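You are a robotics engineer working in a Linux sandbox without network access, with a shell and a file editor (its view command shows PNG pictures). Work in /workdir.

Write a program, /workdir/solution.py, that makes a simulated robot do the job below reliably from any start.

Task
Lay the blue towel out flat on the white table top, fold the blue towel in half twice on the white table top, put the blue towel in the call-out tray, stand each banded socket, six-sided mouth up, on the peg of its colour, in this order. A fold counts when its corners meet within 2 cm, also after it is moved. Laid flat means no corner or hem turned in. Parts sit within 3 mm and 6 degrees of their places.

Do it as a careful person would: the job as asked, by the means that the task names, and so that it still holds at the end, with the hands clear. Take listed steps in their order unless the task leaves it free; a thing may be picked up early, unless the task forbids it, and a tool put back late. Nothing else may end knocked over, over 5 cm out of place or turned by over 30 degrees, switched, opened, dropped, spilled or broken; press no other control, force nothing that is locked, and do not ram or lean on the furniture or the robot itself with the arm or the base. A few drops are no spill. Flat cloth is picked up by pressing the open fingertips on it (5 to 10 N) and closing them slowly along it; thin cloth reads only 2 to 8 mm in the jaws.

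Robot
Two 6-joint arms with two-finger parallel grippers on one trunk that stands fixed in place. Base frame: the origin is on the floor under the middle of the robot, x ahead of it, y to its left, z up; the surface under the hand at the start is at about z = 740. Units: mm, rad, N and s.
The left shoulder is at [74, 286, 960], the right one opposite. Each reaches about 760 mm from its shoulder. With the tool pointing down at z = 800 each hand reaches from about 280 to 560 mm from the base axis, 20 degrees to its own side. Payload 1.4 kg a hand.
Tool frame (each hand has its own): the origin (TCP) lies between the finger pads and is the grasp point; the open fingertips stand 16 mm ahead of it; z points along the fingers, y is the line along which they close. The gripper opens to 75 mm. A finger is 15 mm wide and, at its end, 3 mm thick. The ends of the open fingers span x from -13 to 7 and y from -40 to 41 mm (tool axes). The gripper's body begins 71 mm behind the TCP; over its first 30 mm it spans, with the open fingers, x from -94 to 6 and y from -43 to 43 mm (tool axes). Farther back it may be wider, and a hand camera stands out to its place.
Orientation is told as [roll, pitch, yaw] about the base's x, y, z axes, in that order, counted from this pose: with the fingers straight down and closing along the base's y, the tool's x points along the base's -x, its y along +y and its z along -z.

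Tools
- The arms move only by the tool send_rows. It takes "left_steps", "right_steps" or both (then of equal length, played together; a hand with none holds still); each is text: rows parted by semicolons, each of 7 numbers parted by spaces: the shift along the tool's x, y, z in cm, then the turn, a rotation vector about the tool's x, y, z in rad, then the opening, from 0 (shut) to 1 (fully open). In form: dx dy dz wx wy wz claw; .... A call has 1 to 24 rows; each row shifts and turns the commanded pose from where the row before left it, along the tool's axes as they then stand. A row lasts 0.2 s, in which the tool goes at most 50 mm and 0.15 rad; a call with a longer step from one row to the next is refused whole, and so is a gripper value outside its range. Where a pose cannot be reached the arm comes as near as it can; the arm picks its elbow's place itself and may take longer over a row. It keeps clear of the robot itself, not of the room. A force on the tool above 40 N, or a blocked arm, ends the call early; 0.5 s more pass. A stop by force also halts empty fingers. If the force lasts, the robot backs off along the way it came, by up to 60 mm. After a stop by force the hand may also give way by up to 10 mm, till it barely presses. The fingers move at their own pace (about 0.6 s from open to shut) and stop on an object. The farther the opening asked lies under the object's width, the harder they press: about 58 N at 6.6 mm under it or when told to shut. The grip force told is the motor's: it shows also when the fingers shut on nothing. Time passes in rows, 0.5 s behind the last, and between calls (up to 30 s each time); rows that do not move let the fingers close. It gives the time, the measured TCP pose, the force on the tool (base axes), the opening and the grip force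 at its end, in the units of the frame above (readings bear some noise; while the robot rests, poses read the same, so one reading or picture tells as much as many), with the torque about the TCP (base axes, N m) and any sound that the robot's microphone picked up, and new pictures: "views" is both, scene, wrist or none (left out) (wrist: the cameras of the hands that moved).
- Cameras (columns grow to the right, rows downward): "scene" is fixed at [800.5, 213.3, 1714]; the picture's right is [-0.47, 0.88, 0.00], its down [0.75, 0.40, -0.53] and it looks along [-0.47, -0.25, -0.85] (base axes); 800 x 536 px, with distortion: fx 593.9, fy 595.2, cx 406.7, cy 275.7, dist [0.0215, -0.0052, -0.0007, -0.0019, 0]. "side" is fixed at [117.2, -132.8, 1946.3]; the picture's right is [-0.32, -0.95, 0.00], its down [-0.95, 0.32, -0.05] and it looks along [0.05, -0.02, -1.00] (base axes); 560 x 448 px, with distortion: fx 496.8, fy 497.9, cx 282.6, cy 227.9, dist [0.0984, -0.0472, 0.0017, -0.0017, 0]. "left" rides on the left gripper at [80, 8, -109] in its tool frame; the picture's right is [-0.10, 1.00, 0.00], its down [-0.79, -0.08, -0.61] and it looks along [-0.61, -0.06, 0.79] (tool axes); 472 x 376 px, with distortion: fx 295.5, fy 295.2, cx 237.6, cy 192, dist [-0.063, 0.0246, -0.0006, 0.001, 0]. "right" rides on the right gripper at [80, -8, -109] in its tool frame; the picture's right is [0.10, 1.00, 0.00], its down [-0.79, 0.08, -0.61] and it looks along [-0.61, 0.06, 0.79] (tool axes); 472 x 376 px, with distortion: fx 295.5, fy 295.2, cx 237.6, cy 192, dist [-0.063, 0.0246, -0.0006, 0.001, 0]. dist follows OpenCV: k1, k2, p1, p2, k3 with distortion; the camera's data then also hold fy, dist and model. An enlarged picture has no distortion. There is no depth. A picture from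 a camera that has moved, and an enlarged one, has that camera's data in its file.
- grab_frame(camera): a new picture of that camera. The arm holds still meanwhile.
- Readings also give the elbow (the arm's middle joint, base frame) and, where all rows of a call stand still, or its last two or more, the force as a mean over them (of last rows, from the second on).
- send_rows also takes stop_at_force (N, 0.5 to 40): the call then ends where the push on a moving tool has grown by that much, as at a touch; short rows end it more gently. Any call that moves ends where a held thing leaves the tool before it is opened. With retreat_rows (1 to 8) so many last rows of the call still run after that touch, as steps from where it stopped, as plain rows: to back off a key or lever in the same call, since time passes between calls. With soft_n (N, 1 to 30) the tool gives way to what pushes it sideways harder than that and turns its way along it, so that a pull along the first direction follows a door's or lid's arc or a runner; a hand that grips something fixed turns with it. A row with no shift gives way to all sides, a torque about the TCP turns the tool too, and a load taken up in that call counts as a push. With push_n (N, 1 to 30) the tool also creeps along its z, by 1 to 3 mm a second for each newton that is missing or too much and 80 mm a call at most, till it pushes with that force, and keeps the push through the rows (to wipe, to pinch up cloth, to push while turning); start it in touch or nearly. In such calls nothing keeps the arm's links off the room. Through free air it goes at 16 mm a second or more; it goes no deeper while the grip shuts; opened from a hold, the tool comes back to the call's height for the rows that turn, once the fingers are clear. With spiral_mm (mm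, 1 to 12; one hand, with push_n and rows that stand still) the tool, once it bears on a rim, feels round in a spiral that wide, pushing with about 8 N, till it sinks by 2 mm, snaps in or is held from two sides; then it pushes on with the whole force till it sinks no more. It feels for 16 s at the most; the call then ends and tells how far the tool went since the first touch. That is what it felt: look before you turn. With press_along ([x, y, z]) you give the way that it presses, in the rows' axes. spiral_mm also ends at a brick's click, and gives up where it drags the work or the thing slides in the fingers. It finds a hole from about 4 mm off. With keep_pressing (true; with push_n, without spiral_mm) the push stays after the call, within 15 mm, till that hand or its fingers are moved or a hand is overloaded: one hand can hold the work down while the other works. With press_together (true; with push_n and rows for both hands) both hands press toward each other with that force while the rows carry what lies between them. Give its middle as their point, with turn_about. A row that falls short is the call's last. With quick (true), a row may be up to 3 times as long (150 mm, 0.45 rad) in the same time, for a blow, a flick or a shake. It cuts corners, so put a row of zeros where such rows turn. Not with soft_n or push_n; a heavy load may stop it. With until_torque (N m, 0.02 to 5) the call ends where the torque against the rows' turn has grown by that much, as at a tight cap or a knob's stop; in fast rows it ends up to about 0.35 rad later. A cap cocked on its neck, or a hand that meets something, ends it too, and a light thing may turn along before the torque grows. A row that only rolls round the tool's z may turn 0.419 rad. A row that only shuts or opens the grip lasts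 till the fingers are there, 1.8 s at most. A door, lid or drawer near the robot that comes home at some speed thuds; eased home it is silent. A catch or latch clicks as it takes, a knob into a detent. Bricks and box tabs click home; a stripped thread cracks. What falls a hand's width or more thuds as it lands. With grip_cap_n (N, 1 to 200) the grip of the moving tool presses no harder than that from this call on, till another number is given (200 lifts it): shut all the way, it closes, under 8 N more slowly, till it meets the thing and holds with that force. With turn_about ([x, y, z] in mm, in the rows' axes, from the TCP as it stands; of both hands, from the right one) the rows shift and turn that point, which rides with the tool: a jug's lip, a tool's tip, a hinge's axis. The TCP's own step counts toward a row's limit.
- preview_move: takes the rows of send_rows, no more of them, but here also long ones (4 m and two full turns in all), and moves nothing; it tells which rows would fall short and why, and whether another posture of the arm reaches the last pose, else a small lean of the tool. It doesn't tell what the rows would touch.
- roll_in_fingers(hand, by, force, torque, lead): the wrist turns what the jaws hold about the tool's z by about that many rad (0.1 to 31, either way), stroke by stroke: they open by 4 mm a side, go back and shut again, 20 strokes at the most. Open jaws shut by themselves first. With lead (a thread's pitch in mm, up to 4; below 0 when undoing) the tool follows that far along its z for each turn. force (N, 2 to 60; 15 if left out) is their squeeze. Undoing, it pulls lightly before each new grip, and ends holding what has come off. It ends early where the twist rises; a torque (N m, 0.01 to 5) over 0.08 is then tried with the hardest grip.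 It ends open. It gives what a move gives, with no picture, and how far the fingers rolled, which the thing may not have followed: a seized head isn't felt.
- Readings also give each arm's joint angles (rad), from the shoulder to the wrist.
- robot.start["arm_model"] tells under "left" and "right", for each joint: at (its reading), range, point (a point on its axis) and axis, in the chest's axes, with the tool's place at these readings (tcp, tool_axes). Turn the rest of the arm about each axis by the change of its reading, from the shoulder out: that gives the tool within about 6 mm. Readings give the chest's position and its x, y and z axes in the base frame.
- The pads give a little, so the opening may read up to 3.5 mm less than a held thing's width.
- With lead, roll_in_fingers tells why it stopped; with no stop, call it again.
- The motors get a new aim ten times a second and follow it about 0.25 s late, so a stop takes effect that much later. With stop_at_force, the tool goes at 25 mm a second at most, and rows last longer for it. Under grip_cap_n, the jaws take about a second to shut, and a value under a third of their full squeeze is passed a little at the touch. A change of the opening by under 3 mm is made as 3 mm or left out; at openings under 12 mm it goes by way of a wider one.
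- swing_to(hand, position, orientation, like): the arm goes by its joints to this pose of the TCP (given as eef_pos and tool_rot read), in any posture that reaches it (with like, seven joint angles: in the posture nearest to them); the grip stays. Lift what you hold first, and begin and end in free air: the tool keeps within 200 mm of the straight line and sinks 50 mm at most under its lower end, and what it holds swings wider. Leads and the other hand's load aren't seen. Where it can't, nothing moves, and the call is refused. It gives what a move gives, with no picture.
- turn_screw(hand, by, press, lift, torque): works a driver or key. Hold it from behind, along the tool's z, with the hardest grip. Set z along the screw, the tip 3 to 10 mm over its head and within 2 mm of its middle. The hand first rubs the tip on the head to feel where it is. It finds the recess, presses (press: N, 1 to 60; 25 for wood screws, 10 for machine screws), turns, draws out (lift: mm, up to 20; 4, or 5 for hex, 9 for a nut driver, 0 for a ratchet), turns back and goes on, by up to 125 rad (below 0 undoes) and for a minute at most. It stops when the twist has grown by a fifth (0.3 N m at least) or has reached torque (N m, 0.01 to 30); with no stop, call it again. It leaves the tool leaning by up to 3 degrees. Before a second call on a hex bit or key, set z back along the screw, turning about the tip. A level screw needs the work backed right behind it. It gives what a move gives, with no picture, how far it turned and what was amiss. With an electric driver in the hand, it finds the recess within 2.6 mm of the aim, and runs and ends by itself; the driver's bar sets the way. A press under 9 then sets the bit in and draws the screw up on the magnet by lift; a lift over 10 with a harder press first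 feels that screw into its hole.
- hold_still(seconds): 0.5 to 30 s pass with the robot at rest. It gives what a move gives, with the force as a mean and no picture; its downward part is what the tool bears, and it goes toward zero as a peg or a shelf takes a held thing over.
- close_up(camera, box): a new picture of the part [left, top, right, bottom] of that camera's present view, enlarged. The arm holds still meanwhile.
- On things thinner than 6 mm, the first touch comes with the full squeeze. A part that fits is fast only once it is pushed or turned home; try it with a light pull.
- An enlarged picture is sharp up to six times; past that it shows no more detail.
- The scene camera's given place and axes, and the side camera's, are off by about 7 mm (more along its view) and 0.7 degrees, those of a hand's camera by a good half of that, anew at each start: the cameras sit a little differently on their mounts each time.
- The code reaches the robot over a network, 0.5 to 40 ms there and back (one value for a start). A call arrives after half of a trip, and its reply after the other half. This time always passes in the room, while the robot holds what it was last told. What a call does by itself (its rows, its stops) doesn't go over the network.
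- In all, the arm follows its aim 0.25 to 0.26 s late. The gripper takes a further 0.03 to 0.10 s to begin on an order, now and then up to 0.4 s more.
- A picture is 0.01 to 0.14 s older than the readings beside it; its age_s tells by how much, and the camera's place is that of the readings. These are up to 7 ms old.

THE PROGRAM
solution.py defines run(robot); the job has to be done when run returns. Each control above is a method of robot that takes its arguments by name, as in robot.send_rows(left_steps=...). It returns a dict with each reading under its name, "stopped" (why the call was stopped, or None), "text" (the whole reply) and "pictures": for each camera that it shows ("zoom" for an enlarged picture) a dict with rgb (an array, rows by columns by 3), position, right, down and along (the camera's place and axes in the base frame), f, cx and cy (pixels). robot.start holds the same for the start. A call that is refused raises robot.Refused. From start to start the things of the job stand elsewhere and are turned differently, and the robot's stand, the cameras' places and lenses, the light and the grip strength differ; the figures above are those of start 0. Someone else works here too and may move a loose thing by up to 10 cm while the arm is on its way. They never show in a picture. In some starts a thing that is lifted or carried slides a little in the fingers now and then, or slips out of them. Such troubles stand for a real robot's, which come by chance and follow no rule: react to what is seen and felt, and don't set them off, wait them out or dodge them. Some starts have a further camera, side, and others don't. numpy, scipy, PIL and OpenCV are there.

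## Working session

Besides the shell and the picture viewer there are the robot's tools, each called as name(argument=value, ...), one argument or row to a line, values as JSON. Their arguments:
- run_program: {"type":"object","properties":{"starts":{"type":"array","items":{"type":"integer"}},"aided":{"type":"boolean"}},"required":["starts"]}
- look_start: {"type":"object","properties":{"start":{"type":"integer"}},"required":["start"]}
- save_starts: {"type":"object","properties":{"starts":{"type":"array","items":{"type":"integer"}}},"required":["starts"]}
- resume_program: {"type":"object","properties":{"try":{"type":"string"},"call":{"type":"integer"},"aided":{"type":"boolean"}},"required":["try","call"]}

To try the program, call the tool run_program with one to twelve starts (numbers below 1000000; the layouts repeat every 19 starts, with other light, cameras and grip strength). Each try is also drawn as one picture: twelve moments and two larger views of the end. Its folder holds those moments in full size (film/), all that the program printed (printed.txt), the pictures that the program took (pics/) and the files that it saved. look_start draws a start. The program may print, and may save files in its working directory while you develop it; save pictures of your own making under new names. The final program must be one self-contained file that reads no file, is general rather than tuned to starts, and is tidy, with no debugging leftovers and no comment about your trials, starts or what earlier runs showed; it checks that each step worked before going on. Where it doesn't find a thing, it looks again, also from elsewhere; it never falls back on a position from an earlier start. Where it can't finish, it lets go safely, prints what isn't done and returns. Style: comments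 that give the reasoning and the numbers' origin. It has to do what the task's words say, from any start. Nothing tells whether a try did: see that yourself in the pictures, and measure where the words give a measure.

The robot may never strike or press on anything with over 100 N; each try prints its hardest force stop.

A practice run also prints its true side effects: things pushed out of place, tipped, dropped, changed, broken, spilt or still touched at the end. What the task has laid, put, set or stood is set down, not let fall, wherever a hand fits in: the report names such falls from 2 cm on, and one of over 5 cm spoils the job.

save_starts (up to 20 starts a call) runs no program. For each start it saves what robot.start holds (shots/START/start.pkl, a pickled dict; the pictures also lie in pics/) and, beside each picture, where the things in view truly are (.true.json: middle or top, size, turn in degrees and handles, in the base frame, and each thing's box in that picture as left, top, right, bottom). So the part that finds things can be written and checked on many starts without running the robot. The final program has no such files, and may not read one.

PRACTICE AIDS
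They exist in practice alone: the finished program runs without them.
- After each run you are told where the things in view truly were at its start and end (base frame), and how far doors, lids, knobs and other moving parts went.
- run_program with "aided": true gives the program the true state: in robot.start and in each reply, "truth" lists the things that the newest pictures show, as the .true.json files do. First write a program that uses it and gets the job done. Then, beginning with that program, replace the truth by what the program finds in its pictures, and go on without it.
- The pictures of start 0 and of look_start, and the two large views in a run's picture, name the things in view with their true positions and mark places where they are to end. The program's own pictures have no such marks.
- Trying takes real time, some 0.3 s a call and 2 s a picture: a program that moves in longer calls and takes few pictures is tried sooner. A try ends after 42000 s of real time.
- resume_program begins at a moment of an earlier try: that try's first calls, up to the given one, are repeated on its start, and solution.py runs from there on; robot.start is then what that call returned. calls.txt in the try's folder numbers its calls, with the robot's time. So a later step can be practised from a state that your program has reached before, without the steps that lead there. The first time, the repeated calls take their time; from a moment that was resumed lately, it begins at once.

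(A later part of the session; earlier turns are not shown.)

```bash
cd /workdir; cat src/60_towel.py src/64_fold.py src/80_job.py
```

```text
# ----------------------------------------------------------------------------------------------
# Taking hold of the towel and letting it go
# ----------------------------------------------------------------------------------------------

PINCH_OPENING = 48.0  # the towel is stiff: between fingers much closer than 40 mm it does not buckle up
PINCH_FORCE = 7.0     # the task asks for 5 to 10 N
WIPE_FORCE = 2.5      # enough to draw the whole towel along
INSET = 9.0           # of the fingertips from the outline
HELD = INSET + 1.5 + PINCH_OPENING  # from the hem to where the cloth leaves the inner finger
SET_DOWN = 8.0        # height of the fingers' ends over the cloth's bed when they let go
SLOW = 60.0           # mm/s near things: the arm stops 0.25 s late, and at this pace stays well under 100 N
ARM_GAP = 60.0
LONGEST_HANG = 500.0  # held this high near a corner, the towel clears the tray and the sockets


class Cloth:
    def __init__(self, shop):
        self.shop, self.rig, self.lane = shop, shop.rig, shop.lane
        self.middle = shop.lane.place(TOWEL_SHORT / 2, 100)

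    def survey(self, park=True):
        """The towel's outlines in the fixed cameras, the one seen most from above first."""
        rig, shop = self.rig, self.shop
        if park:
            rig.park()
        for half in (340, 520):
            square = [self.middle + (x, y, 0) for x in (-half, half) for y in (-half, half)]
            views = [rig.look_at(name, square) for name in rig.fixed]
            outlines = [o for o in (Outline(view, self.middle, half + 100, shop.rail.covers) for view in views) if o.found]
            whole = [o for o in outlines if self.in_full_view(o)]
            if whole or not park:
                break
        outlines = sorted(whole or outlines, key=lambda o: -unit(o.view.p - o.middle)[2])
        if not outlines:
            raise GiveUp('the towel was not found')
        self.middle = outlines[0].middle
        return outlines

    def in_full_view(self, outline):
        arms = np.vstack([self.rig.body(hand, *self.rig.pose(hand)) for hand in HANDS])
        view, rim = outline.view, outline.rim[::10]
        sights = (rim - view.p) / np.linalg.norm(rim - view.p, axis=1, keepdims=True)
        return view.shows(rim, 3).all() and np.linalg.norm(np.cross(sights[:, None], arms - view.p), axis=-1).min() > 40

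    def holds(self, hand):
        return self.rig.jaws[hand] == 0 and self.rig.opening(hand) > 0.7  # empty jaws read 0, cloth 1.3 mm or more

    def plan_pinch(self, outline, hand, corner, yaw):
        """Cost, spot and tool axes of the best pinch at a corner, or None if it is out of reach.

        The ridge should run along `yaw`, where the cloth will be pulled taut; it then leaves no pleat.
        """
        rig, best = self.rig, None
        for turn in (0, 0.25, -0.25, 0.5, -0.5, 0.8, -0.8, 1.2, -1.2, 1.57):
            for flip in (0, np.pi):
                cost = 40 * abs(turn) + 8 * flip
                spot = outline.pinch_spot(corner, aim(yaw + turn), PINCH_OPENING, INSET, self.shop.free_for_fingers)
                if spot is None or (best and cost + dist(spot, corner) >= best[0]):
                    continue
                lean = rig.least_lean(hand, [spot, spot + 40 * UP], yaw + turn + flip)
                if lean is None:
                    continue
                R = aim(yaw + turn + flip, lean)
                cost += dist(spot, corner) + 25 * abs(lean)
                if (best is None or cost < best[0]) and min(rig.arm_gap({hand: (spot + up * UP, R)}) for up in (0, 65, 130)) > ARM_GAP:
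                    best = cost, spot, R
        return best

    def hover(self, hand, spot, R, height):
        """Brings the open hand over a spot. Returns its camera's view, or None if it did not get there."""
        rig = self.rig
        rig.jaws[hand] = FULL_OPENING
        over = rig.within_reach(hand, at_height(spot, TABLE_Z) + height * R[:, 2] / R[2, 2], R)
        rig.move({hand: rig.way_to(hand, *over)}, speed=240, rest=1)
        return rig.look(hand) if rig.reached(hand, over[0]) else None

    def aim_at_corner(self, hand, corner, spot, R, opening, inset):
        """The hand's own camera settles the last millimetres. None if the towel no longer lies as it was seen."""
        view = self.hover(hand, spot, R, 65)
        near = view and Outline(view, spot, 130, self.shop.rail.covers, least_area=1200)
        exact = near.pinch_spot(corner, R, opening, inset, self.shop.free_for_fingers) if near and near.found else None
        if exact is None or dist(exact, spot) > 30:
            return None
        return self.rig.within_reach(hand, at_height(exact, self.shop.bed(exact)), R, margin=0.02)

    def pinch_corners(self, grips):
        """Takes the cloth at corners: {hand: (corner, spot, axes)}."""
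        for opening, inset in ((PINCH_OPENING, INSET), (PINCH_OPENING + 8, INSET + 5)):
            poses = {}
            for hand in [hand for hand in grips if not self.holds(hand)]:
                poses[hand] = self.aim_at_corner(hand, *grips[hand], opening, inset)
                if poses[hand] is None:
                    return False
            if not poses or self.close_on(poses, opening):
                return True
        return False

    def pinch_at(self, outline, poses, height, *how):
        """Takes the flat or folded towel at given spots. `height` lets the hands' cameras see its hems."""
        exact = {}
        for hand, (spot, R) in poses.items():
            view = self.hover(hand, spot, R, height / R[2, 2] ** 2)  # a leaning camera sees the table only far ahead
            spot = view and outline.as_seen(spot, view, lambda points: self.rig.clear_of_fingers(hand, view, points))
            if spot is None:
                return False
            exact[hand] = at_height(spot, TABLE_Z), R
        return self.close_on(exact, *how)

    def pressing(self, hands, force):
        down = unit(sum(self.rig.axes(hand).T @ -UP for hand in hands))
        return dict(push_n=force, press_along=down.tolist())

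    def slide_jaws(self, hands, opening, along, force):
        """Opens or shuts fingertips that press on the cloth, 6 mm a row. With `along`, the hands
        move that way by half of the change, so that one finger stays where it is."""
        rig = self.rig
        rig.jaws.update({hand: opening for hand in hands})
        for _ in range(5):  # a ridge that buckles between the fingers can pass for a loss and end the call
            now = max(rig.opening(hand) for hand in hands)
            openings = np.linspace(now, opening, int(abs(opening - now) / 6) + 2)
            steps = [(abs(b - a) / 2, b) for a, b in zip(openings, openings[1:])] + [(0, opening)] * 2
            rows = {hand: [np.r_[rig.axes(hand).T @ along * step / 10, 0, 0, 0, gap / FULL_OPENING] for step, gap in steps] for hand in hands}
            if 'left the tool' not in (rig.send(rows, **self.pressing(hands, force))['stopped'] or ''):
                break

    def touch_down(self, poses, opening, force, thick=2.0):
        rig, hands = self.rig, list(poses)
        rig.jaws.update({hand: opening for hand in hands})
        for height, speed in ((45, 150), (thick + 12, SLOW), (thick + 5, SLOW)):  # each step makes good what the last one fell short of
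            goals = {hand: [(spot + height * UP, R)] for hand, (spot, R) in poses.items()}
            if rig.move(goals, speed=speed)['stopped'] or not all(rig.reached(hand, goals[hand][0][0]) for hand in hands):
                return False
        for hand in hands:
            rig.set_jaws(hand, [opening] * 8, **self.pressing([hand], force))
        return True

    def close_on(self, poses, opening=PINCH_OPENING, force=PINCH_FORCE, along=np.zeros(3), thick=2.0):
        if not self.touch_down(poses, opening, force, thick):
            return False
        self.slide_jaws(list(poses), 0, along, force)
        return self.carry({hand: [(at_height(self.rig.tip(hand), spot[2] + 25 + thick), R)] for hand, (spot, R) in poses.items()}, speed=100)

    def carry(self, paths, **options):
        """Moves hands that hold cloth. Tells whether they got there and all still hold it."""
        for _ in range(6):
            stopped = self.rig.move(paths, **options)['stopped']
            if not (stopped and 'left the tool' in stopped and all(map(self.holds, paths))):
                break
            # A ridge that settles in the jaws can pass for a loss and end the call; go on from there.
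            passed = min(np.linalg.norm([pose[0] - self.rig.tip(hand) for pose in path], axis=1).argmin() for hand, path in paths.items())
            paths = {hand: path[passed:] for hand, path in paths.items()}
        return not stopped and all(map(self.holds, paths))

    def let_go(self, hands, along=np.zeros(3)):
        """Opens the fingers. Moving by half the opening meanwhile keeps the trailing finger at rest."""
        rig = self.rig
        rig.jaws.update({hand: PINCH_OPENING for hand in hands})
        rig.shift(hands, along * PINCH_OPENING / 2, speed=SLOW, rest=2)
        rig.shift(hands, UP * 50, speed=120)

    def wipe(self, steps):
        """Both hands press lightly on the near corners and draw them toward the robot and apart.

        A step is (toward, apart, opening). Pressing harder, the fingertips would stick to the table.
        """
        rig, lane = self.rig, self.lane
        rig.jaws.update({hand: steps[-1][2] for hand in HANDS})
        rig.send({hand: [np.r_[rig.axes(hand).T @ (way * apart * lane.side - near * lane.out) / 10, 0, 0, 0, gap / FULL_OPENING]
                         for near, apart, gap in steps] for hand, way in zip(HANDS, (-1, 1))}, **self.pressing(HANDS, WIPE_FORCE))
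        rig.move({hand: [(rig.tip(hand) + by, rig.axes(hand)) for by in (20 * UP, 60 * UP + 20 * lane.out)] for hand in HANDS}, speed=120)

    def put_down(self):
        """Draws whatever is still held onto the lane in a line, so that nothing falls and no heap forms."""
        rig, lane = self.rig, self.lane
        hands = [hand for hand in HANDS if self.holds(hand)]
        rig.park([hand for hand in HANDS if hand not in hands])
        paths = {}
        for hand in hands:
            tip, way = rig.tip(hand), []
            if tip[2] > TABLE_Z + 60 or lane.gap(tip) > 30:
                side = np.clip((tip - lane.origin) @ lane.side, 15, TOWEL_LONG)
                first, last = (side, side) if len(hands) == 2 else (60, 400) if hand == 'right' else (120, 15)
                high = max(tip[2] - TABLE_Z, 220) if lane.gap(tip) < 30 else max(tip[2] - TABLE_Z, LONGEST_HANG)
                way = [at_height(tip, TABLE_Z + high), lane.place(240, first, high), lane.place(240, first, min(high, 380))]
                tip = lane.place(60, last)
            paths[hand] = rig.carry_poses(hand, way + [at_height(tip, CLOTH_Z + 2 * SET_DOWN)], yaw_of(rig.axes(hand)))
        if hands:
            self.carry(paths, speed=150)
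            self.let_go(hands)
            self.middle = lane.place(TOWEL_SHORT / 2, TOWEL_LONG / 2)

    def hem_poses(self, span, way, left_way=None):
        """Poses that lead the hem between the hands along (out, up) over the lane; the left end may lag."""
        rig, lane, inset = self.rig, self.lane, 15.0
        line = rig.tip('right') - rig.tip('left')
        turn = wrap(heading(lane.side) - heading(line)) if dist(line, [0, 0]) > 150 else 0.0
        left_way = left_way or way
        sides = np.sqrt(span ** 2 - (np.subtract(way, left_way) ** 2).sum(1))
        return {'left': rig.carry_poses('left', [lane.place(out, inset, up) for out, up in left_way], heading(lane.side)),
                'right': rig.carry_poses('right', [lane.place(out, inset + side, up) for (out, up), side in zip(way, sides)],
                                         yaw_of(rig.axes('right')) + turn)}


# ----------------------------------------------------------------------------------------------
# Folding the towel and putting it in the tray
# ----------------------------------------------------------------------------------------------

TURNS = (np.pi / 2, -np.pi / 2)  # between the way that the jaws close and the hand's yaw


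class Towel(Laying):
    """A fold is made by pinching the towel along its middle and lifting it: the ridge becomes the crease,
    and the halves hang corner to corner. Then it is drawn onto the table by the crease."""

    def __init__(self, shop):
        super().__init__(shop)
        self.tray_ways = self.ways_into_tray()
        self.table_way = self.way_onto_table() if self.tray_ways else (None, None)
        if self.table_way[0] is None:
            raise GiveUp('no hand reaches from the towel to the tray')

    def fold_into_tray(self):
        """Takes the towel from state to state. A step that has left it as it lay is tried again;
        if that does not help, or if a step has spoilt it, it is laid out anew."""
        steps = self.fold_lengthwise, self.fold_across, self.put_in_tray
        states = (lambda outline: all(self.good_hems(outline)),
                  lambda outline: self.is_folded(outline, TOWEL_LONG, self.lane.side),
                  lambda outline: self.is_folded(outline, TOWEL_LONG / 2, self.table_way[1]),
                  self.is_in_tray)
        outline, done, tries = self.lay_out(False), 0, 0
        while done < len(steps):
            made = steps[done](outline)
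            self.put_down()
            outline = self.survey()[0]
            print('STEP', done, made); fold_data(self, done + made)
            if made and states[done + 1](outline):
                done, tries = done + 1, 0
            elif tries < 2 and states[done](outline):
                tries += 1
            else:
                outline, done, tries = self.lay_out(True), 0, 0

    def fold_lengthwise(self, outline):
        rig, lane = self.rig, self.lane
        box = outline.rectangle(lane.side)
        ends = np.array([box[0] + box[3], box[1] + box[2]]) / 2
        along, inset = unit(ends[1] - ends[0]), 22.0
        spots = ends + np.outer([inset, -inset], along)
        span, drop = dist(*spots), (TOWEL_SHORT - PINCH_OPENING) / 2
        way = [(200, drop + 35, 0), (200, drop + 16, 0), (120, drop - 18, 0), (20, 22, 0), (0, SET_DOWN, 0)]
        grips, paths = {}, {}
        for hand, spot, side in zip(HANDS, spots, (inset, inset + span)):
            for askew in (0, 0.15, -0.15, 0.3, -0.3):
                # A hand keeps one lean all the way, so as not to wring the crease.
                yaw = heading(along) + askew
                leans = [lean for lean in np.arange(-0.3, 0.81, 0.05) if all(rig.room(hand, spot + up * UP, aim(yaw, lean)) > 0.06 for up in (0, 90))]
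                found = self.way_down(hand, lane.place(52, side), -lane.out, np.pi / 2 + askew, way, leans, 0.9)
                if found:
                    grips[hand], paths[hand] = (spot, aim(yaw, found[2])), found[1]
                    print('fold1', hand, askew, '%.2f %.2f' % (found[2], found[0] - 3 * abs(found[2])))
                    break
            else:
                return False
        if not self.pinch_at(outline, grips, 100):
            return False
        snap(self, 'pinched')
        if not self.carry({hand: [(at_height(rig.tip(hand), CLOTH_Z + drop + 40), rig.axes(hand))] for hand in HANDS}, speed=100):
            return False
        snap(self, 'lifted')
        if not self.carry(paths, speed=100):
            return False
        snap(self, 'laid')
        self.let_go(HANDS, -lane.out)
        self.middle = lane.place(100, TOWEL_LONG / 2)
        return True

    def way_down(self, hand, end, forward, turn, way, leans, most):
        """Strain, poses and lean of a hand that draws the packet forward onto its bed, or None.

        `way` lists the distance before the end, the height and how far the fingers should trail;
        they trail more, up to `most`, where the arm needs that for its reach.
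        """
        choices = []
        for lean in leans:
            R, poses, strain = aim(heading(forward) + turn, lean), [], 3 * abs(lean)
            for back, up, least in way[::-1]:
                tip = end - back * forward + up * UP
                trail = next((t for t in np.arange(least, most, 0.1) if self.rig.room(hand, tip, trailing(R, forward, t)) > 0.05), None)
                if trail is None:
                    break
                poses.insert(0, (tip, trailing(R, forward, trail)))
                strain += trail - least
            else:
                choices.append((strain, poses, lean))
        return min(choices, key=lambda choice: choice[0], default=None)

    def ways_into_tray(self):
        """(strain, poses, hand, turn, forward) of all ways along the bay, the easiest first.

        The packet hangs 180 mm deep from its spine, which comes to lie 40 mm beyond the fingers.
        """
        rail, ways = self.shop.rail, []
        for hand in HANDS:
            for forward in (rail.R[:, 1], -rail.R[:, 1]):
                for turn in TURNS:
                    for run in (225, 205, 185):
                        way = self.way_down(hand, rail.place(BAY_CENTRE) + 105 * forward, forward, turn,
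                                            [(run, 200, 0.2), (run - 110, 152, 0.3), (40, 45, 0.5), (0, 16, 0.5)], (0, 0.15, -0.15, 0.3, -0.3), 1.35)
                        if way:
                            ways.append((way[0] + (225 - run) / 50, way[1], hand, turn, forward))
        return sorted(ways, key=lambda way: way[0])

    def way_into_tray(self, spine, facing):
        """The easiest way for a packet whose spine lies there, and the lean of the hand that pinches it."""
        choices, leans = [], {}
        for way in self.tray_ways:
            hand, turn = way[2:4]
            if (hand, turn) not in leans:
                leans[hand, turn] = self.rig.least_lean(hand, [spine, spine + 120 * UP], heading(facing) + turn)
            if leans[hand, turn] is not None:
                choices.append((way[0] + 5 * abs(leans[hand, turn]), way[1:], leans[hand, turn]))
        return min(choices, key=lambda choice: choice[0], default=None)

    def way_onto_table(self):
        """Poses and direction in which the right hand lays the twice folded towel down, for the hand that takes it on.

        Hems stick where they touch the table. So the lowest one, 215 mm under the fingers, meets it on a
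        gentle slope, and the packet is drawn on its tail as far as there is room, which combs the layers.
        """
        lane, shop, best = self.lane, self.shop, (np.inf, None, None)
        for end in (lane.place(out, side) for out in range(70, 240, 40) for side in range(30, 440, 40)):
            for forward in map(toward, np.radians(range(0, 360, 15))):
                for turn in TURNS:
                    aside = toward(heading(forward) + turn)  # the packet spans 115 mm against this and 70 along it
                    for run in (430, 360, 300):
                        swept = np.array([end - back * forward + step * aside for back in np.linspace(-45, run + 30, 8) for step in (-115, -20, 70)])
                        if (430 - run) / 100 >= best[0] or shop.gap(swept).min() < 15 or not shop.is_open_table(swept).all():
                            continue
                        way = self.way_down('right', end, forward, turn, [(run, 240, 0.2), (run - 155, 170, 0.2), (120, 150, 0.2),
                                                                          (40, 45, 0.5), (0, 16, 0.5)], [0], 0.75)
                        if way:
                            strain = way[0] + (430 - run) / 100
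                            onward = strain + self.tray_ways[0][0] < best[0] and self.way_into_tray(end + 20 * forward - 40 * aside, forward)
                            if onward and strain + onward[0] < best[0]:
                                best = strain + onward[0], way[1], forward
                            break
        print('way onto table', best[0], best[1] and fmt([p[0] for p in best[1]]), best[1] and fmt([np.arccos(-p[1][2, 2]) for p in best[1]], 2))
        return best[1:]

    def fold_across(self, outline):
        """The right hand makes the second fold."""
        rig = self.rig
        box = outline.rectangle(self.lane.side)
        out = np.cross(UP, unit(box[1] + box[2] - box[0] - box[3]))
        spot = box.mean(0) + Q.get('a2', 40) * out  # the first crease is stiff, and carries the ridge across from the open side
        lean = rig.least_lean('right', [spot, spot + 180 * UP], heading(out))
        if lean is None or not self.pinch_at(outline, {'right': (spot, aim(heading(out), lean))}, 180, Q.get('o2', 56.0), Q.get('f2', 15.0)):
            return False
        snap(self, 'pinched')
        return self.draw_down('right', *self.table_way, 270)

    def draw_down(self, hand, poses, forward, clear):
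        """Lifts what the hand holds to `clear` mm over the table, leads it through the poses and lets go."""
        rig = self.rig
        if not self.carry({hand: [rig.within_reach(hand, at_height(rig.tip(hand), TABLE_Z + clear), rig.axes(hand))]}, speed=100):
            return False
        snap(self, 'lifted')
        over = rig.within_reach(hand, at_height(poses[0][0], TABLE_Z + clear), poses[0][1], 0.03)
        if not self.carry({hand: [over, poses[0]]}, speed=120, rest=4):
            return False
        snap(self, 'over')
        if not (self.carry({hand: poses[1:-1]}, speed=150) and self.carry({hand: poses[-1:]}, speed=100)):
            return False
        fingers = poses[-1][1][:, 2]
        rig.jaws[hand] = 26.0
        rig.shift(hand, 11 * np.cross(np.cross(fingers, forward), fingers) / np.linalg.norm(np.cross(fingers, forward)), speed=SLOW, rest=2)  # keeps the lower finger off the bed
        rig.shift(hand, -45 * fingers, speed=SLOW)
        self.middle = poses[-1][0] - 70 * forward
        return True

    def is_folded(self, outline, length, along):
        """Layers that do not meet make the outline larger than the packet should be, or leave its corners blunt."""
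        box = outline.rectangle(along)
        over = dist(box, np.roll(box, -1, 0)) - np.tile([length, TOWEL_SHORT / 2], 2)
        blunt = dist(box[:, None], outline.rim).min(1)
        print('folded? over', fmt(over), 'blunt', fmt(blunt), 'area %.3f' % (outline.area / length / TOWEL_SHORT * 2))
        return np.abs(over).max() < 17 and blunt.max() < 18 and outline.area < 1.12 * length * TOWEL_SHORT / 2

    def is_in_tray(self, outline):
        self.shop.follow_tray()
        rail = self.shop.rail
        beyond = (np.abs(rail.local(outline.rim) - BAY_CENTRE)[:, :2] - BAY_HALF).max()
        print('beyond the bay %.0f' % beyond)
        return self.is_folded(outline, TOWEL_LONG / 2, rail.R[:, 1]) and beyond < 8

    def put_in_tray(self, outline):
        """Takes the packet by its spine and draws it into the bay.

        Friction alone would not bring up four layers. So one finger rests on them, while the other
        sweeps the spine toward it from the bare table, tilted down by the packet's thickness.
        """
        self.shop.follow_tray()
        self.tray_ways = self.ways_into_tray()
        box = outline.rectangle(self.table_way[1])
        facing = unit(box[1] + box[2] - box[0] - box[3])
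        opening, deep = 70.0, 50.0
        spot = (box[1] + box[2]) / 2 - facing * (deep - opening / 2)
        choice = self.way_into_tray(spot, facing)
        if choice is None:
            return False
        _, (poses, hand, turn, forward), lean = choice
        print('into tray', hand, turn, lean, fmt([p[0] for p in poses]), fmt([np.arccos(-p[1][2, 2]) for p in poses], 2))
        if not self.pinch_at(outline, {hand: (spot, trailing(aim(heading(facing) + turn, lean), facing, 0.1))}, 120, opening, 8.0, -facing, 8.0):
            return False
        snap(self, 'pinched')
        return self.draw_down(hand, poses, forward, 250)


# ----------------------------------------------------------------------------------------------
# The job
# ----------------------------------------------------------------------------------------------

TIME_LIMIT = 3000.0


class Shop:
    """What is known of the workplace: the tray, the table's edge, the sockets and the towel's lane."""

    def __init__(self, rig, calibration):
        self.rig, self.rail = rig, calibration.rail
        self.edge = TableEdge(self.rail, [fitted for name, _, fitted, _ in calibration.sightings if name in HANDS]
                              + [self.rail.seen_from(view) for view in rig.fixed.values()])
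        self.sockets = {}
        self.lane = None
        self.bay_filling = 0.0
        rig.ground = self.ground

    def gap(self, points, but=None):
        """Distance on the table to the tray or the nearest socket's side."""
        gaps = [self.rail.tray_gap(points)] + [dist(points, place) - 14 for k, place in self.sockets.items() if k != but]
        return np.min(gaps, 0)

    def ground(self, points):
        """Height of what stands near the points."""
        heights = [np.where(self.rail.tray_gap(points) < 25, RAIL_Z + PEG_HEIGHT - 1, TABLE_Z)]
        heights += [np.where(dist(points, place) < 39, place[2] + HALF_LENGTH + 1, TABLE_Z) for place in self.sockets.values()]
        return np.max(heights, 0)

    def out_of_time(self):
        return self.rig.reply['clock'] > TIME_LIMIT

    def follow_tray(self):
        """Checks in the fixed cameras whether the tray has been moved, and notes its new place if so."""
        rail, fits = self.rail, []
        for name in self.rig.fixed:
            view = self.rig.look_at(name, rail.place([(x, y, 0) for x in (-140, 120) for y in (-260, 260)]))
            score, found = search_rail(view, rail.origin, 120, rail.yaw + np.radians(np.arange(-30, 31, 3)))
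            fit, shift, turn = Sight(view, found.origin).fit_rail(found, found.origin, 200)
            print('tray', name, '%.2f %.2f' % (score, fit), fmt(found.origin + shift - rail.origin, 1), '%.3f' % (found.yaw + turn - rail.yaw))
            if score > 0.2 and fit > 0.2:
                fits.append((fit, Rail(*(found.origin + shift)[:2], found.yaw + turn)))
        if fits and all(dist(found.place(PEGS), rail.place(PEGS)).max() > 6 for _, found in fits):
            self.rail = max(fits, key=lambda fit: fit[0])[1]

    def free_for_fingers(self, points):
        in_bay = (np.abs(self.rail.local(points) - BAY_CENTRE)[..., :2] < BAY_HALF - 15).all(-1)
        return in_bay | (self.gap(points) > 20) & (self.edge.depth(points) > 8) & (chest_gap(at_height(points, 800)) > 10)

    def is_open_table(self, points):
        """Within the lane's length and in front of the table's middle, clear of its edge and of the chest."""
        side = (points - self.lane.origin) @ self.lane.side
        return (side < TOWEL_DIAGONAL + 30) & (self.edge.depth(points) > 15) & (self.edge.depth(points) < 620) & (points[..., 0] > CHEST[1, 0] + 5)

    def bed(self, points):
        """Height of what a thing at the points rests on: the table, the rail, or the bay's floor and what is in it."""
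        on_rail = self.rail.local(points)[..., 0] < BAY_CENTRE[0] - BAY_HALF[0]
        return np.where(self.rail.tray_gap(points) > 0, TABLE_Z, np.where(on_rail, RAIL_Z, TABLE_Z + 4 + self.bay_filling))


def clear_lane(shop, sockets):
    """Chooses the towel's lane, and moves aside the sockets that the towel would sweep over."""
    sockets.survey(range(9))
    shop.lane = lane = Lane(shop.rail, shop.edge, shop.sockets.values())
    corners = [lane.place(out, side) for out in (0, lane.depth - 30) for side in (0, TOWEL_DIAGONAL)]
    swept = cv2.convexHull(np.float32(np.vstack([Cloth(shop).survey()[0].rim, corners])[:, :2]))
    sockets.clear(lambda place, margin: -cv2.pointPolygonTest(swept, (float(place[0]), float(place[1])), True) < SOCKET_BERTH + margin)


def let_go_safely(rig):
    """Lowers whatever is still held till it rests, and takes the hands away."""
    for hand in HANDS:
        if rig.jaws[hand] == 0 and rig.opening(hand) > 0.7:
            rig.go(hand, at_height(rig.tip(hand), min(rig.tip(hand)[2], CARRY_Z + HALF_LENGTH)), speed=100)
            rig.set_jaws(hand, [0] * 20, push_n=2.0, press_along=(rig.axes(hand).T @ -UP).tolist())
            rig.set_jaws(hand, [PINCH_OPENING] * 3)
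    rig.park()


def run(robot):
    rig = Rig(robot)
    undone = 'the towel is not folded in the tray, and the sockets are not on their pegs'
    try:
        calibration = Calibration(rig)
        calibration.run()
        shop = Shop(rig, calibration)
        sockets = Sockets(shop)
        clear_lane(shop, sockets)
        Towel(shop).fold_into_tray()
        undone, shop.bay_filling = 'not all sockets are on their pegs', 10.0
        missing = sockets.stand_all()
        print('Not done: no socket stands on the peg for ' + ', '.join(missing) if missing else 'The job is done.')
    except (GiveUp, robot.Refused) as reason:
        print('Not done: %s (%s).' % (undone, reason))
    let_go_safely(rig)
```

```bash
cd /workdir; cat src/62_lay.py; cat dev/p32.py; cat dev/debug.py
```

```text
# ----------------------------------------------------------------------------------------------
# Laying the towel out flat
# ----------------------------------------------------------------------------------------------

BITE = 18.0      # how far over its tip a hanging corner is taken
TIP_Z = 1030.0   # just over the shoulders, where level fingers reach freely
HANG_Z = 1500.0  # from here the longest hang ends at TIP_Z
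GRIP_INSET = 19.0  # from a side hem to the middle of the pinch
DROP = TOWEL_SHORT - HELD  # how far the towel hangs under a pinched long hem


class Laying(Cloth):
    """Hangs the towel from a long hem and draws it onto the table, till it lies flat.

    What hung lowest comes to lie cleanly. So the towel is first drawn outward, which leaves
    clean corners on the near side, and then by those toward the robot.
    """

    def __init__(self, shop):
        super().__init__(shop)
        self.known_corner = None
        self.random = np.random.default_rng(0)  # varies the choice of corner, so that a failure is not repeated

    def lay_out(self, anew):
        """Returns the flat towel's outline. With `anew`, it is not left as it lies even if that is flat."""
        lane, tries, last = self.lane, 0, None
        while not self.shop.out_of_time():
            outlines = self.survey()
            outline = outlines[0]
            near_good, far_good = self.good_hems(outline)
            if near_good and far_good and not anew:
                return outline
            anew = False
            ends = [outline.extreme(-lane.out + way * lane.side) for way in (-1, 1)]
            if last == 'inward' and far_good and outline.area > 0.86 * TOWEL_AREA:
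                self.smooth_near_hem(outline, ends)
                last = 'wiped'
                continue
            open_enough = outline.area > 0.55 * TOWEL_AREA and dist(*ends) > 0.72 * TOWEL_LONG
            grips = [self.plan_pinch(outline, hand, end, heading(ends[1] - ends[0])) for hand, end in zip(HANDS, ends)] \
                if open_enough and tries < 3 else [None]
            if all(grips):
                corners = self.likely_corners(outlines)
                sharp = all(any(dist(c.point, end) < 12 and c.trust > 0.2 for c in corners) for end in ends)
                print('near hem', fmt(ends), '%.0f' % dist(*ends), last, sharp)
                span = self.pinch_corners({hand: (end, *grip[1:]) for hand, end, grip in zip(HANDS, ends, grips)}) \
                    and self.hang(DROP + 70, taut=abs(dist(*ends) - TOWEL_LONG) < 8)
                whole_hem = span and abs(span + 2 * GRIP_INSET - TOWEL_LONG) < 25
                tries += 0.5 if whole_hem else 1
                last = 'inward' if whole_hem and (last == 'outward' or last == 'wiped' and sharp and far_good) else 'outward'
            else:
                tries, last = 0, 'outward'
                span = self.take_any_corner(outlines) and self.take_lowest_corner() and self.take_long_hem()
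            print('LAY', last, span)
            if not (span and (self.lay_inward(span) if last == 'inward' else self.lay_outward(span))):
                last = None
                self.put_down()
        raise GiveUp('the towel would not lie flat')

    def good_hems(self, outline):
        """Whether the near part and the far hem lie flat. A hem turned in makes a side short,
        a corner turned in leaves it blunt."""
        box = outline.rectangle(self.lane.side)
        short_by = np.array([TOWEL_LONG, TOWEL_SHORT] * 2) - dist(box, np.roll(box, -1, 0))
        blunt = dist(box[:, None], outline.rim).min(1)
        print('flat? short by %s area %.3f blunt %s' % (fmt(short_by), outline.area / TOWEL_AREA, fmt(blunt)))
        return (outline.area > 0.975 * TOWEL_AREA and np.abs(short_by).max() < 9 and blunt[:2].max() < 8,
                abs(short_by[2]) < 11 and blunt[2:].max() < 8)

    def smooth_near_hem(self, outline, ends):
        """Wipes out what the pinches have left of their ridges. Near the chest, the fingers tilt to stay clear of it."""
        rig, lane, poses = self.rig, self.lane, {}
        room = np.clip(min(self.shop.edge.depth(ends).min() - 10, ((ends - lane.origin) @ lane.out).min() + 12), 0, 35)
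        for hand, end in zip(HANDS, ends):
            spot = outline.pinch_spot(end, aim(heading(lane.side)), 0, INSET, self.shop.free_for_fingers)
            if spot is None:
                return
            axes = [trailing(aim(heading(lane.side), lean), lane.out, tilt) for lean in np.arange(0, 0.85, 0.1) for tilt in (0, 0.2, 0.4, 0.6)]
            R = next((R for R in axes if all(rig.room(hand, spot - step * lane.out, R) > 0.06 for step in (0, room))), None)
            poses[hand] = None if R is None else self.aim_at_corner(hand, end, spot, R, 0, INSET - 2)
            if poses[hand] is None:
                return
        if self.touch_down(poses, 0.0, WIPE_FORCE):
            self.wipe([(room / 8, 2.5, 0)] * 8)

    def likely_corners(self, outlines):
        """The first outline's corners. One that lies on the table is in the same place in all views."""
        corners = outlines[0].corners()
        for other in outlines[1:]:
            seconds = other.corners()
            for corner in corners:
                same = [c.trust for c in seconds if dist(c.point, corner.point) < 12]
                corner.trust = (corner.trust + max(same, default=0.0)) / 2
        return corners

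    def take_any_corner(self, outlines):
        """The right hand pinches what looks most like a corner; the nearer it is, the longer the towel hangs.

        What it cannot reach, the left hand takes, so as to put it down in the lane.
        """
        outline, corners = outlines[0], self.likely_corners(outlines)
        for hand in ('right', 'left'):
            choices = []
            for corner in corners:
                grip = self.plan_pinch(outline, hand, corner.point, heading(corner.point - outline.middle) + np.pi / 2)
                if grip:
                    known = self.known_corner is not None and dist(corner.point, self.known_corner) < 45
                    worth = corner.trust + known + dist(corner.point, outline.middle) / 300 - grip[0] / 200 + self.random.uniform(0, 0.2)
                    choices.append((worth, corner.point, *grip[1:]))
            if choices:
                self.known_corner = None
                return self.pinch_corners({hand: max(choices, key=lambda choice: choice[0])[1:]}) and hand == 'right'
        return False

    def hanging_place(self):
        """A spot over the lane that is far enough from both shoulders for level fingers."""
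        spots = np.array([self.lane.place(out, side) for out in range(100, 300, 20) for side in range(0, 400, 20)])
        cost = (np.abs(dist(spots, SHOULDER['left']) - 590) + 2 * np.maximum(320 - dist(spots, SHOULDER['right']), 0)
                + 2 * np.maximum(dist(spots, SHOULDER['right']) - 400, 0) + np.maximum(150 - self.shop.gap(spots), 0))
        return spots[cost.argmin()]

    def take_lowest_corner(self):
        """Wherever the towel hangs from, its lowest point is a corner. The left hand takes that in the air."""
        rig, place = self.rig, self.hanging_place()
        yaw = heading(place - SHOULDER['right'])
        clear = 200 if self.lane.gap(rig.tip('right')) < 30 else LONGEST_HANG
        if not self.carry({'right': [rig.within_reach('right', at_height(rig.tip('right'), TABLE_Z + clear), rig.axes('right')),
                                     (at_height(place, max(1200, TABLE_Z + clear)), aim(yaw, 1.1)), (at_height(place, HANG_Z), aim(yaw, 1.95))]}, speed=200):
            return False
        yaw = heading(place - SHOULDER['left'])
        lowest = at_height(place, TIP_Z)
        for _ in range(4):
            rig.jaws['left'] = FULL_OPENING
            held, views = rig.tip('right'), []
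            for turn, back in ((0, 220), (-0.6, 190), (0.5, 190), (0, 90)):
                lean = 1.5 if back > 100 else 1.6 + max(lowest[2] - 1020, 0) / 550
                R = aim(yaw + (-0.1 if turn > 0 else turn), lean)  # facing it from the right, the wrist would meet the post
                rig.move({'left': rig.way_to('left', lowest - back * aim(yaw + turn, lean)[:, 2], R)}, speed=240, rest=1)
                views.append(rig.look('left'))
                if turn >= 0:
                    lowest = lowest_point(views, held, lambda view, points: rig.clear_of_fingers('left', view, points))
                if lowest is None or not self.holds('right'):
                    return False
                if lowest[2] > TIP_Z + 90 and held[2] > HANG_Z - 30:  # a short hang is lowered to the left hand
                    self.carry({'right': [(held - min(lowest[2] - TIP_Z, 200) * UP, rig.axes('right'))]}, speed=150)
                    lowest = at_height(place, TIP_Z)
                    break
            else:
                print('lowest', fmt(lowest)); true_corners()
                rig.go('left', lowest + BITE * UP + 26 * R[:, 2], R, speed=100, rest=1)
                rig.set_jaws('left', [50, 25, 0, 0, 0])
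                if self.holds('left'):
                    return True
                rig.jaws['left'] = FULL_OPENING
                rig.shift('left', -130 * R[:, 2])
        return False

    def take_long_hem(self):
        """The left hand keeps its corner while the right one moves to the other end of its long hem.

        Held by a diagonal, the towel lies down as two triangles. The long hem must be the upper
        one's, since what lies on a hem stays draped over it when it is lifted; laying the towel
        outward instead puts the other triangle on top. Returns the hands' span.
        """
        rig, lane = self.rig, self.lane
        span = self.hang(DROP + 100)
        # Under a diagonal the side corners hang 170 to 250 mm deep.
        if not (span and self.carry(self.hem_poses(span, [(lane.depth, 290), (lane.depth, 255), (lane.depth - 150, 170), (60, 30), (40, 20)]), speed=130)):
            return None
        self.middle = lane.place(TOWEL_SHORT / 2, span / 2)
        outline, corner = self.free_hem_end(0.8)
        if corner is None and span > 400:
            if not (self.carry(self.hem_poses(span, [(60, 200), (15, 290)]), speed=170)
                    and self.carry(self.hem_poses(span, [(15, 255), (170, 165), (300, 30), (320, 20)],
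                                                  [(15, 255), (110, 190), (150, 110), (150, 100)]), speed=130)):
                return None
            self.let_go(['right'])
            rig.park(['right'])
            outline, corner = self.free_hem_end(0.5)
        else:
            self.let_go(['right'])
        grip = corner is not None and self.plan_pinch(outline, 'right', corner, heading(corner - rig.tip('left')))
        if grip and self.pinch_corners({'right': (corner, *grip[1:])}):
            return self.hang(DROP + 130)
        # The kept corner is a true one. Hung from that next time, the towel comes down by a diagonal.
        if self.carry({'left': rig.carry_poses('left', [lane.place(70, 0, 2 * SET_DOWN)], heading(lane.side))}, speed=100):
            self.known_corner = rig.tip('left')
            self.let_go(['left'])
        return None

    def free_hem_end(self, evidence):
        """An outline and the corner in it from which a long hem runs uncovered to the left hand, or None."""
        held, other = self.rig.tip('left'), self.rig.tip('right')
        outlines = self.survey(park=False)
        choices = [(outline.hem_evidence(corner.point, held), corner.trust, outline, corner.point)
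                   for outline in outlines for corner in outline.corners()
                   if 0.75 < np.linalg.norm(corner.point - held) / TOWEL_LONG < 1.03 and dist(corner.point, other) > 150]
        print('hem ends', ' '.join('%s %.2f %.2f' % (fmt(c[3]), c[0], c[1]) for c in choices))
        choices = [choice for choice in choices if choice[0] > evidence]
        return max(choices, key=lambda choice: choice[0] + choice[1] / 2)[2:] if choices else (None, None)

    def hang(self, up, taut=False):
        """Lifts the towel between the hands and pulls it taut. Returns their span, or None if it slipped."""
        rig = self.rig
        span = np.linalg.norm(rig.tip('right') - rig.tip('left')) - (0 if taut else 10)
        ends = self.hem_poses(span, [(150, up)])
        rise = max(TABLE_Z + 190 - min(rig.tip(hand)[2] for hand in HANDS), 0)
        if not self.carry({hand: [rig.within_reach(hand, rig.tip(hand) + rise * UP, rig.axes(hand))] + ends[hand] for hand in HANDS}, speed=170):
            return None
        if not all(rig.reached(hand, ends[hand][0][0]) for hand in HANDS) and not self.carry(ends):
            return None
        span = span if taut else self.stretch()
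        print('span', span); rig.look('scene'); true_corners()
        return span

    def stretch(self):
        """The right hand creeps away till the cloth is taut. The push is told beyond the joints'
        friction, which would set off a stop by force at once."""
        rig, span = self.rig, 0.0
        while all(map(self.holds, HANDS)):
            line = rig.tip('right') - rig.tip('left')
            if np.linalg.norm(line) < span + 12 or np.linalg.norm(line) > TOWEL_DIAGONAL:
                return np.linalg.norm(line) - 12  # this much the pull has stretched it
            span = np.linalg.norm(line)
            rig.set_jaws('right', [0] * 12, push_n=4.0, press_along=(rig.axes('right').T @ unit(line)).tolist())
        return None

    def lay_outward(self, span):
        """The lower hem meets the table on a gentle slope, which turns it backward wherever it hangs
        between 170 and 260 mm deep. How the held hem lands does not matter."""
        last = min(self.lane.depth - 40, 290)
        if not self.carry(self.hem_poses(span, [(10, 310), (10, 265), (145, 170), (last, 75), (last - 70, 20)]), speed=130):
            return False
        self.let_go(HANDS)
        self.middle = self.lane.place(TOWEL_SHORT / 2, span / 2)
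        return True

    def lay_inward(self, span):
        """Draws the towel toward the robot. The hem hangs over the pinch's ridge like a flap; sinking
        a little backward at the end turns it forward, under the leading fingertips."""
        first = self.lane.depth
        last = max(first - 290, 90)  # the near hem ends 90 mm nearer than this
        touch = first - last - 190  # the rest of the way lays the hanging length down
        way = [(first, DROP + 40), (first, DROP + 18), (first - touch, DROP - 30), (last + 40, 62), (last, 50)]
        if not self.carry(self.hem_poses(span, way), speed=130):
            return False
        down = self.hem_poses(span, [(last + 15, SET_DOWN)])
        for hand, [(tip, R)] in down.items():  # level jaws keep the gripper's body off the chest
            lean = self.rig.least_lean(hand, [tip, tip - 60 * self.lane.out], yaw_of(R))
            down[hand] = [(tip, R if lean is None else aim(yaw_of(R), lean))]
        if not self.carry(down, speed=SLOW):
            return False
        # The fingertips press on the cloth and open, the trailing ones at rest; then they wipe the ridge flat.
        opening = PINCH_OPENING + 8
        self.rig.set_jaws(HANDS, [0] * 8, **self.pressing(HANDS, WIPE_FORCE + 0.5))
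        self.wipe([(opening / 16, 0, opening * k / 8) for k in range(1, 9)] + [(5, 1.5, opening)] * 8)
        self.middle = self.lane.place(TOWEL_SHORT / 2, span / 2)
        return True
_run = run
_T = Towel.__init__
def _dT(self, shop):
    save_state(shop.rig, Dbg.cal, edge=vars(shop.edge), lane=vars(shop.lane), sockets=shop.sockets); print('towel begins at', Dbg.n, 't%.0f' % shop.rig.reply['clock'], 'lane', fmt(shop.lane.origin), fmt(shop.lane.out, 2), shop.lane.depth, loud=True)
    Dbg.verbose = True; Dbg.shop = shop; _T(self, shop)
Towel.__init__ = _dT
_L = Laying.lay_out
def _dL(self, anew):
    o = _L(self, anew); metrics('flat', self); return o
Laying.lay_out = _dL
@guarded
def run(robot):
    global TIME_LIMIT
    TIME_LIMIT = 640
    _run(robot); Dbg.rig.look('scene')
    print('RES end t%.0f' % Dbg.rig.reply['clock'], 'cpu %.0f' % time.process_time(), 'wall %.0f' % (time.time() - Dbg.t0), loud=True)


# ---- dev only ----
import time, pickle
np.set_printoptions(suppress=True, linewidth=200)
def fmt(a, n=0):
    a = np.round(np.asarray(a, float), n)
    return str((a.astype(int) if n == 0 else a).tolist()).replace(' ', '')
import builtins
_log = open('log.txt', 'w') if __name__ != 'offline' else None
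def print(*a, loud=False, **k):
    builtins.print(*a, file=_log, flush=True, **k)
    if loud: builtins.print(*a, **k)
class Dbg:
    cal = None
    truth = {}; n = 0; verbose = True; views = []; t0 = time.time(); rig = None
_call = Rig.call
def _dcall(self, control, **a):
    t = time.time(); r = _call(self, control, **a); Dbg.n += 1; Dbg.rig = self
    for th in r.get('truth') or []:
        Dbg.truth[th['name'] + ('_bay' if th['name'] == 'call-out tray' and 'top' in th else '')] = th
    if control == 'send_rows' and (Dbg.verbose or r['stopped']):
        hs = [h for h in HANDS if h + '_steps' in a]
        print('  #%d t%.0f' % (Dbg.n, r['clock']), 'r%d' % (a[hs[0] + '_steps'].count(';') + 1), ' | '.join('%s %s F%s o%.1f g%.0f' % (h[0], fmt(self.tip(h)), fmt(r[h + '_force']), r[h + '_opening'], r[h + '_gripper_force']) for h in hs), (r['stopped'] or '')[:110])
    return r
Rig.call = _dcall
def _keep(f):
    def g(self, name, *a):
        v = f(self, name, *a)
        Dbg.views.append(dict(n=Dbg.n, name=name, p=v.p, R=v.R, pic={k: x for k, x in v.picture.items() if k != 'rgb'}, poses={h: self.pose(h) for h in HANDS}, truth=dict(Dbg.truth), corners=true_corners(False) if Dbg.cal and Dbg.cal.rail and 'call-out tray_bay' in Dbg.truth else None, opening={h: self.opening(h) for h in HANDS}))
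        v.n = Dbg.n; cv2.imwrite('v%03d_%s.png' % (Dbg.n, name), v.rgb[..., ::-1])
        pickle.dump(Dbg.views, open('views.pkl', 'wb'))
        return v
    return g
Rig.look = _keep(Rig.look); Rig.look_at = _keep(Rig.look_at)
def true_corners(show=True):
    t = Dbg.truth.get('blue towel')
    if t is None: return None
    c = mine(t['own_corners'])
    if show: print('     towel', fmt(c), t['lies_open'], 'top', t['top_z'], 'apart', fmt(sorted(np.linalg.norm(c[i] - c[j]) for i in range(4) for j in range(i)), 0)[1:-1].split(',')[1::4])
    return c
def mine(p):
    T = Dbg.truth['call-out tray_bay']; Q = rot([0, 0, np.radians(T['yaw'] + 90)])
    return Dbg.cal.rail.place((np.asarray(p, float) - T['top']) @ Q + BAY_CENTRE)
_ci = Calibration.__init__
def _dci(self, rig):
    _ci(self, rig); Dbg.cal = self
    for th in rig.robot.start.get('truth') or []:
        Dbg.truth[th['name'] + ('_bay' if th['name'] == 'call-out tray' and 'top' in th else '')] = th
Calibration.__init__ = _dci
def save_state(rig, cal, **more):
    pickle.dump(dict(arms={h: (a.error, a.mount) for h, a in rig.arms.items()}, fixed={n: (v.picture, v.p, v.R) for n, v in rig.fixed.items()},
        lenses={n: v.picture for n, v in rig.lenses.items()}, rail=(*cal.rail.origin[:2], cal.rail.yaw), truth=Dbg.truth, **more), open('state.pkl', 'wb'))
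def load_state(robot, path, n=0):
    s = pickle.load(open(path, 'rb'))
    rig = Rig.__new__(Rig); rig.robot = robot; rig.reply = robot.start; rig.arms = {}; rig.at_rest = False
    for h in HANDS:
        a = Arm.__new__(Arm); a.hand = h; a.error, a.mount = s['arms'][h]; rig.arms[h] = a
    rig.fixed = {n: View(*v) for n, v in s['fixed'].items()}; rig.lenses = {n: View(p) for n, p in s['lenses'].items()}
    if robot.start is not None and 'left_opening' in robot.start:
        rig.jaws = {h: 0.0 if robot.start[h + '_gripper_force'] > 3 else robot.start[h + '_opening'] for h in HANDS}
    Dbg.truth.update(s.get('truth', {})); cal = Calibration(rig); cal.rail = Rail(*s['rail']); Dbg.n = n; Dbg.rig = rig
    pickle.dump(s, open('state.pkl', 'wb'))
    return rig, cal, s
def restore(robot):
    """Claims the first queued experiment whose moment matches the clock."""
    import glob, os
    for f in sorted(glob.glob('/workdir/tmp/queue/*.pkl')):
        q = pickle.load(open(f, 'rb'))
        t = float(open('/workdir/runs/%s/calls.txt' % q['run']).read().split('\n')[q['call'] - 1].split()[1])
        if abs(t - robot.start['clock']) < 0.11:
            try: os.rename(f, f + '.done')
            except OSError: continue
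            break
    else: raise SystemExit('nothing queued')
    rig, cal, s = load_state(robot, '/workdir/runs/%s/state.pkl' % q['run'], q['call'])
    shop = Shop.__new__(Shop); shop.rig, shop.rail = rig, cal.rail; rig.ground = shop.ground
    shop.edge = TableEdge.__new__(TableEdge); vars(shop.edge).update(s['edge'])
    shop.lane = Lane.__new__(Lane); vars(shop.lane).update(s['lane']); shop.sockets = {COLOURS.index(k) if isinstance(k, str) else k: p for k, p in s['sockets'].items()}; shop.bay_filling = 0.0
    print('EXP', q, loud=True); Q.update(q)
    return rig, shop, q
def true_sockets(): return {COLOURS.index(k.split()[0]): mine(t['centre']) for k, t in Dbg.truth.items() if 'socket' in k}
def check_sockets(s):
    if not Dbg.truth: return
    T = true_sockets()
    print('   err', ' '.join('%s %s t%d' % (COLOURS[k][:3], fmt(s.places[k] - T[k]) if k in s.places else 'MISSING', Dbg.truth[COLOURS[k] + ' banded socket']['tilt']) for k in T if k not in s.places or np.linalg.norm(s.places[k] - T[k]) > 5 or Dbg.truth[COLOURS[k] + ' banded socket']['tilt'] > 5))
def check_one(k, centre):
    if Dbg.truth: print('   true', fmt(true_sockets()[k] - centre, 1), 't%d' % Dbg.truth[COLOURS[k] + ' banded socket']['tilt'], '#%d' % Dbg.n)
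def check_held(k, move):
    if Dbg.truth: print('   would end off by', fmt(true_sockets()[k] + move - Dbg.cal.rail.place(PEGS[k]) - 15 * UP, 1))
_sv = Cloth.survey
def _dsv(self, **k):
    o = _sv(self, **k); print('survey at', Dbg.n, len(o)); true_corners(); return o
Cloth.survey = _dsv
Q = {}
def snap(t, what):
    rig = t.rig; c = np.mean([rig.tip(h) for h in HANDS if t.holds(h)] or [t.middle], 0)
    rig.look_at('scene', [at_height(c, z) + (x, y, 0) for x in (-200, 200) for y in (-260, 260) for z in (740, 850)]); print('SNAP', what, Dbg.n, end=''); true_corners()
def guarded(f):
    import traceback
    def g(robot):
        try: f(robot)
        except Exception: traceback.print_exc(file=_log); print('CRASH', ' '.join(traceback.format_exc().split('\n')[-5:])[-300:], loud=True)
    return g
def metrics(what, t):
    c = true_corners(False)
    if c is None: return print('RES %-6s' % what, 't%.0f #%d' % (t.rig.reply['clock'], Dbg.n), loud=True)
    D = np.linalg.norm(c[:, None] - c, axis=-1)
    print('RES %-6s' % what, 't%.0f #%d' % (t.rig.reply['clock'], Dbg.n), 'open', Dbg.truth['blue towel']['lies_open'], 'd01 %.0f d23 %.0f d03 %.0f d12 %.0f d02 %.0f d13 %.0f' % (D[0, 1], D[2, 3], D[0, 3], D[1, 2], D[0, 2], D[1, 3]), loud=True)
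    return D
def fold_data(t, state):
    metrics('state%d' % state, t); rig = t.rig
    if state >= 2 and Dbg.truth:
        for name in rig.fixed: rig.look_at(name, [t.middle + (x, y, 0) for x in (-150, 150) for y in (-150, 150)])
        c = true_corners(False)
        if np.ptp(c, axis=0).max() < 60:
            c = c.mean(0); hand = min(HANDS, key=lambda h: dist(c, SHOULDER[h])); yaw = heading(c - SHOULDER[hand])
            rig.move({hand: rig.way_to(hand, *rig.within_reach(hand, c + 90 * UP + 20 * toward(yaw), aim(yaw, 0.3)))}, speed=240, rest=1)
            rig.look_at(hand, c + 60 * BOX); rig.park()
        print('fold data till', Dbg.n)
```

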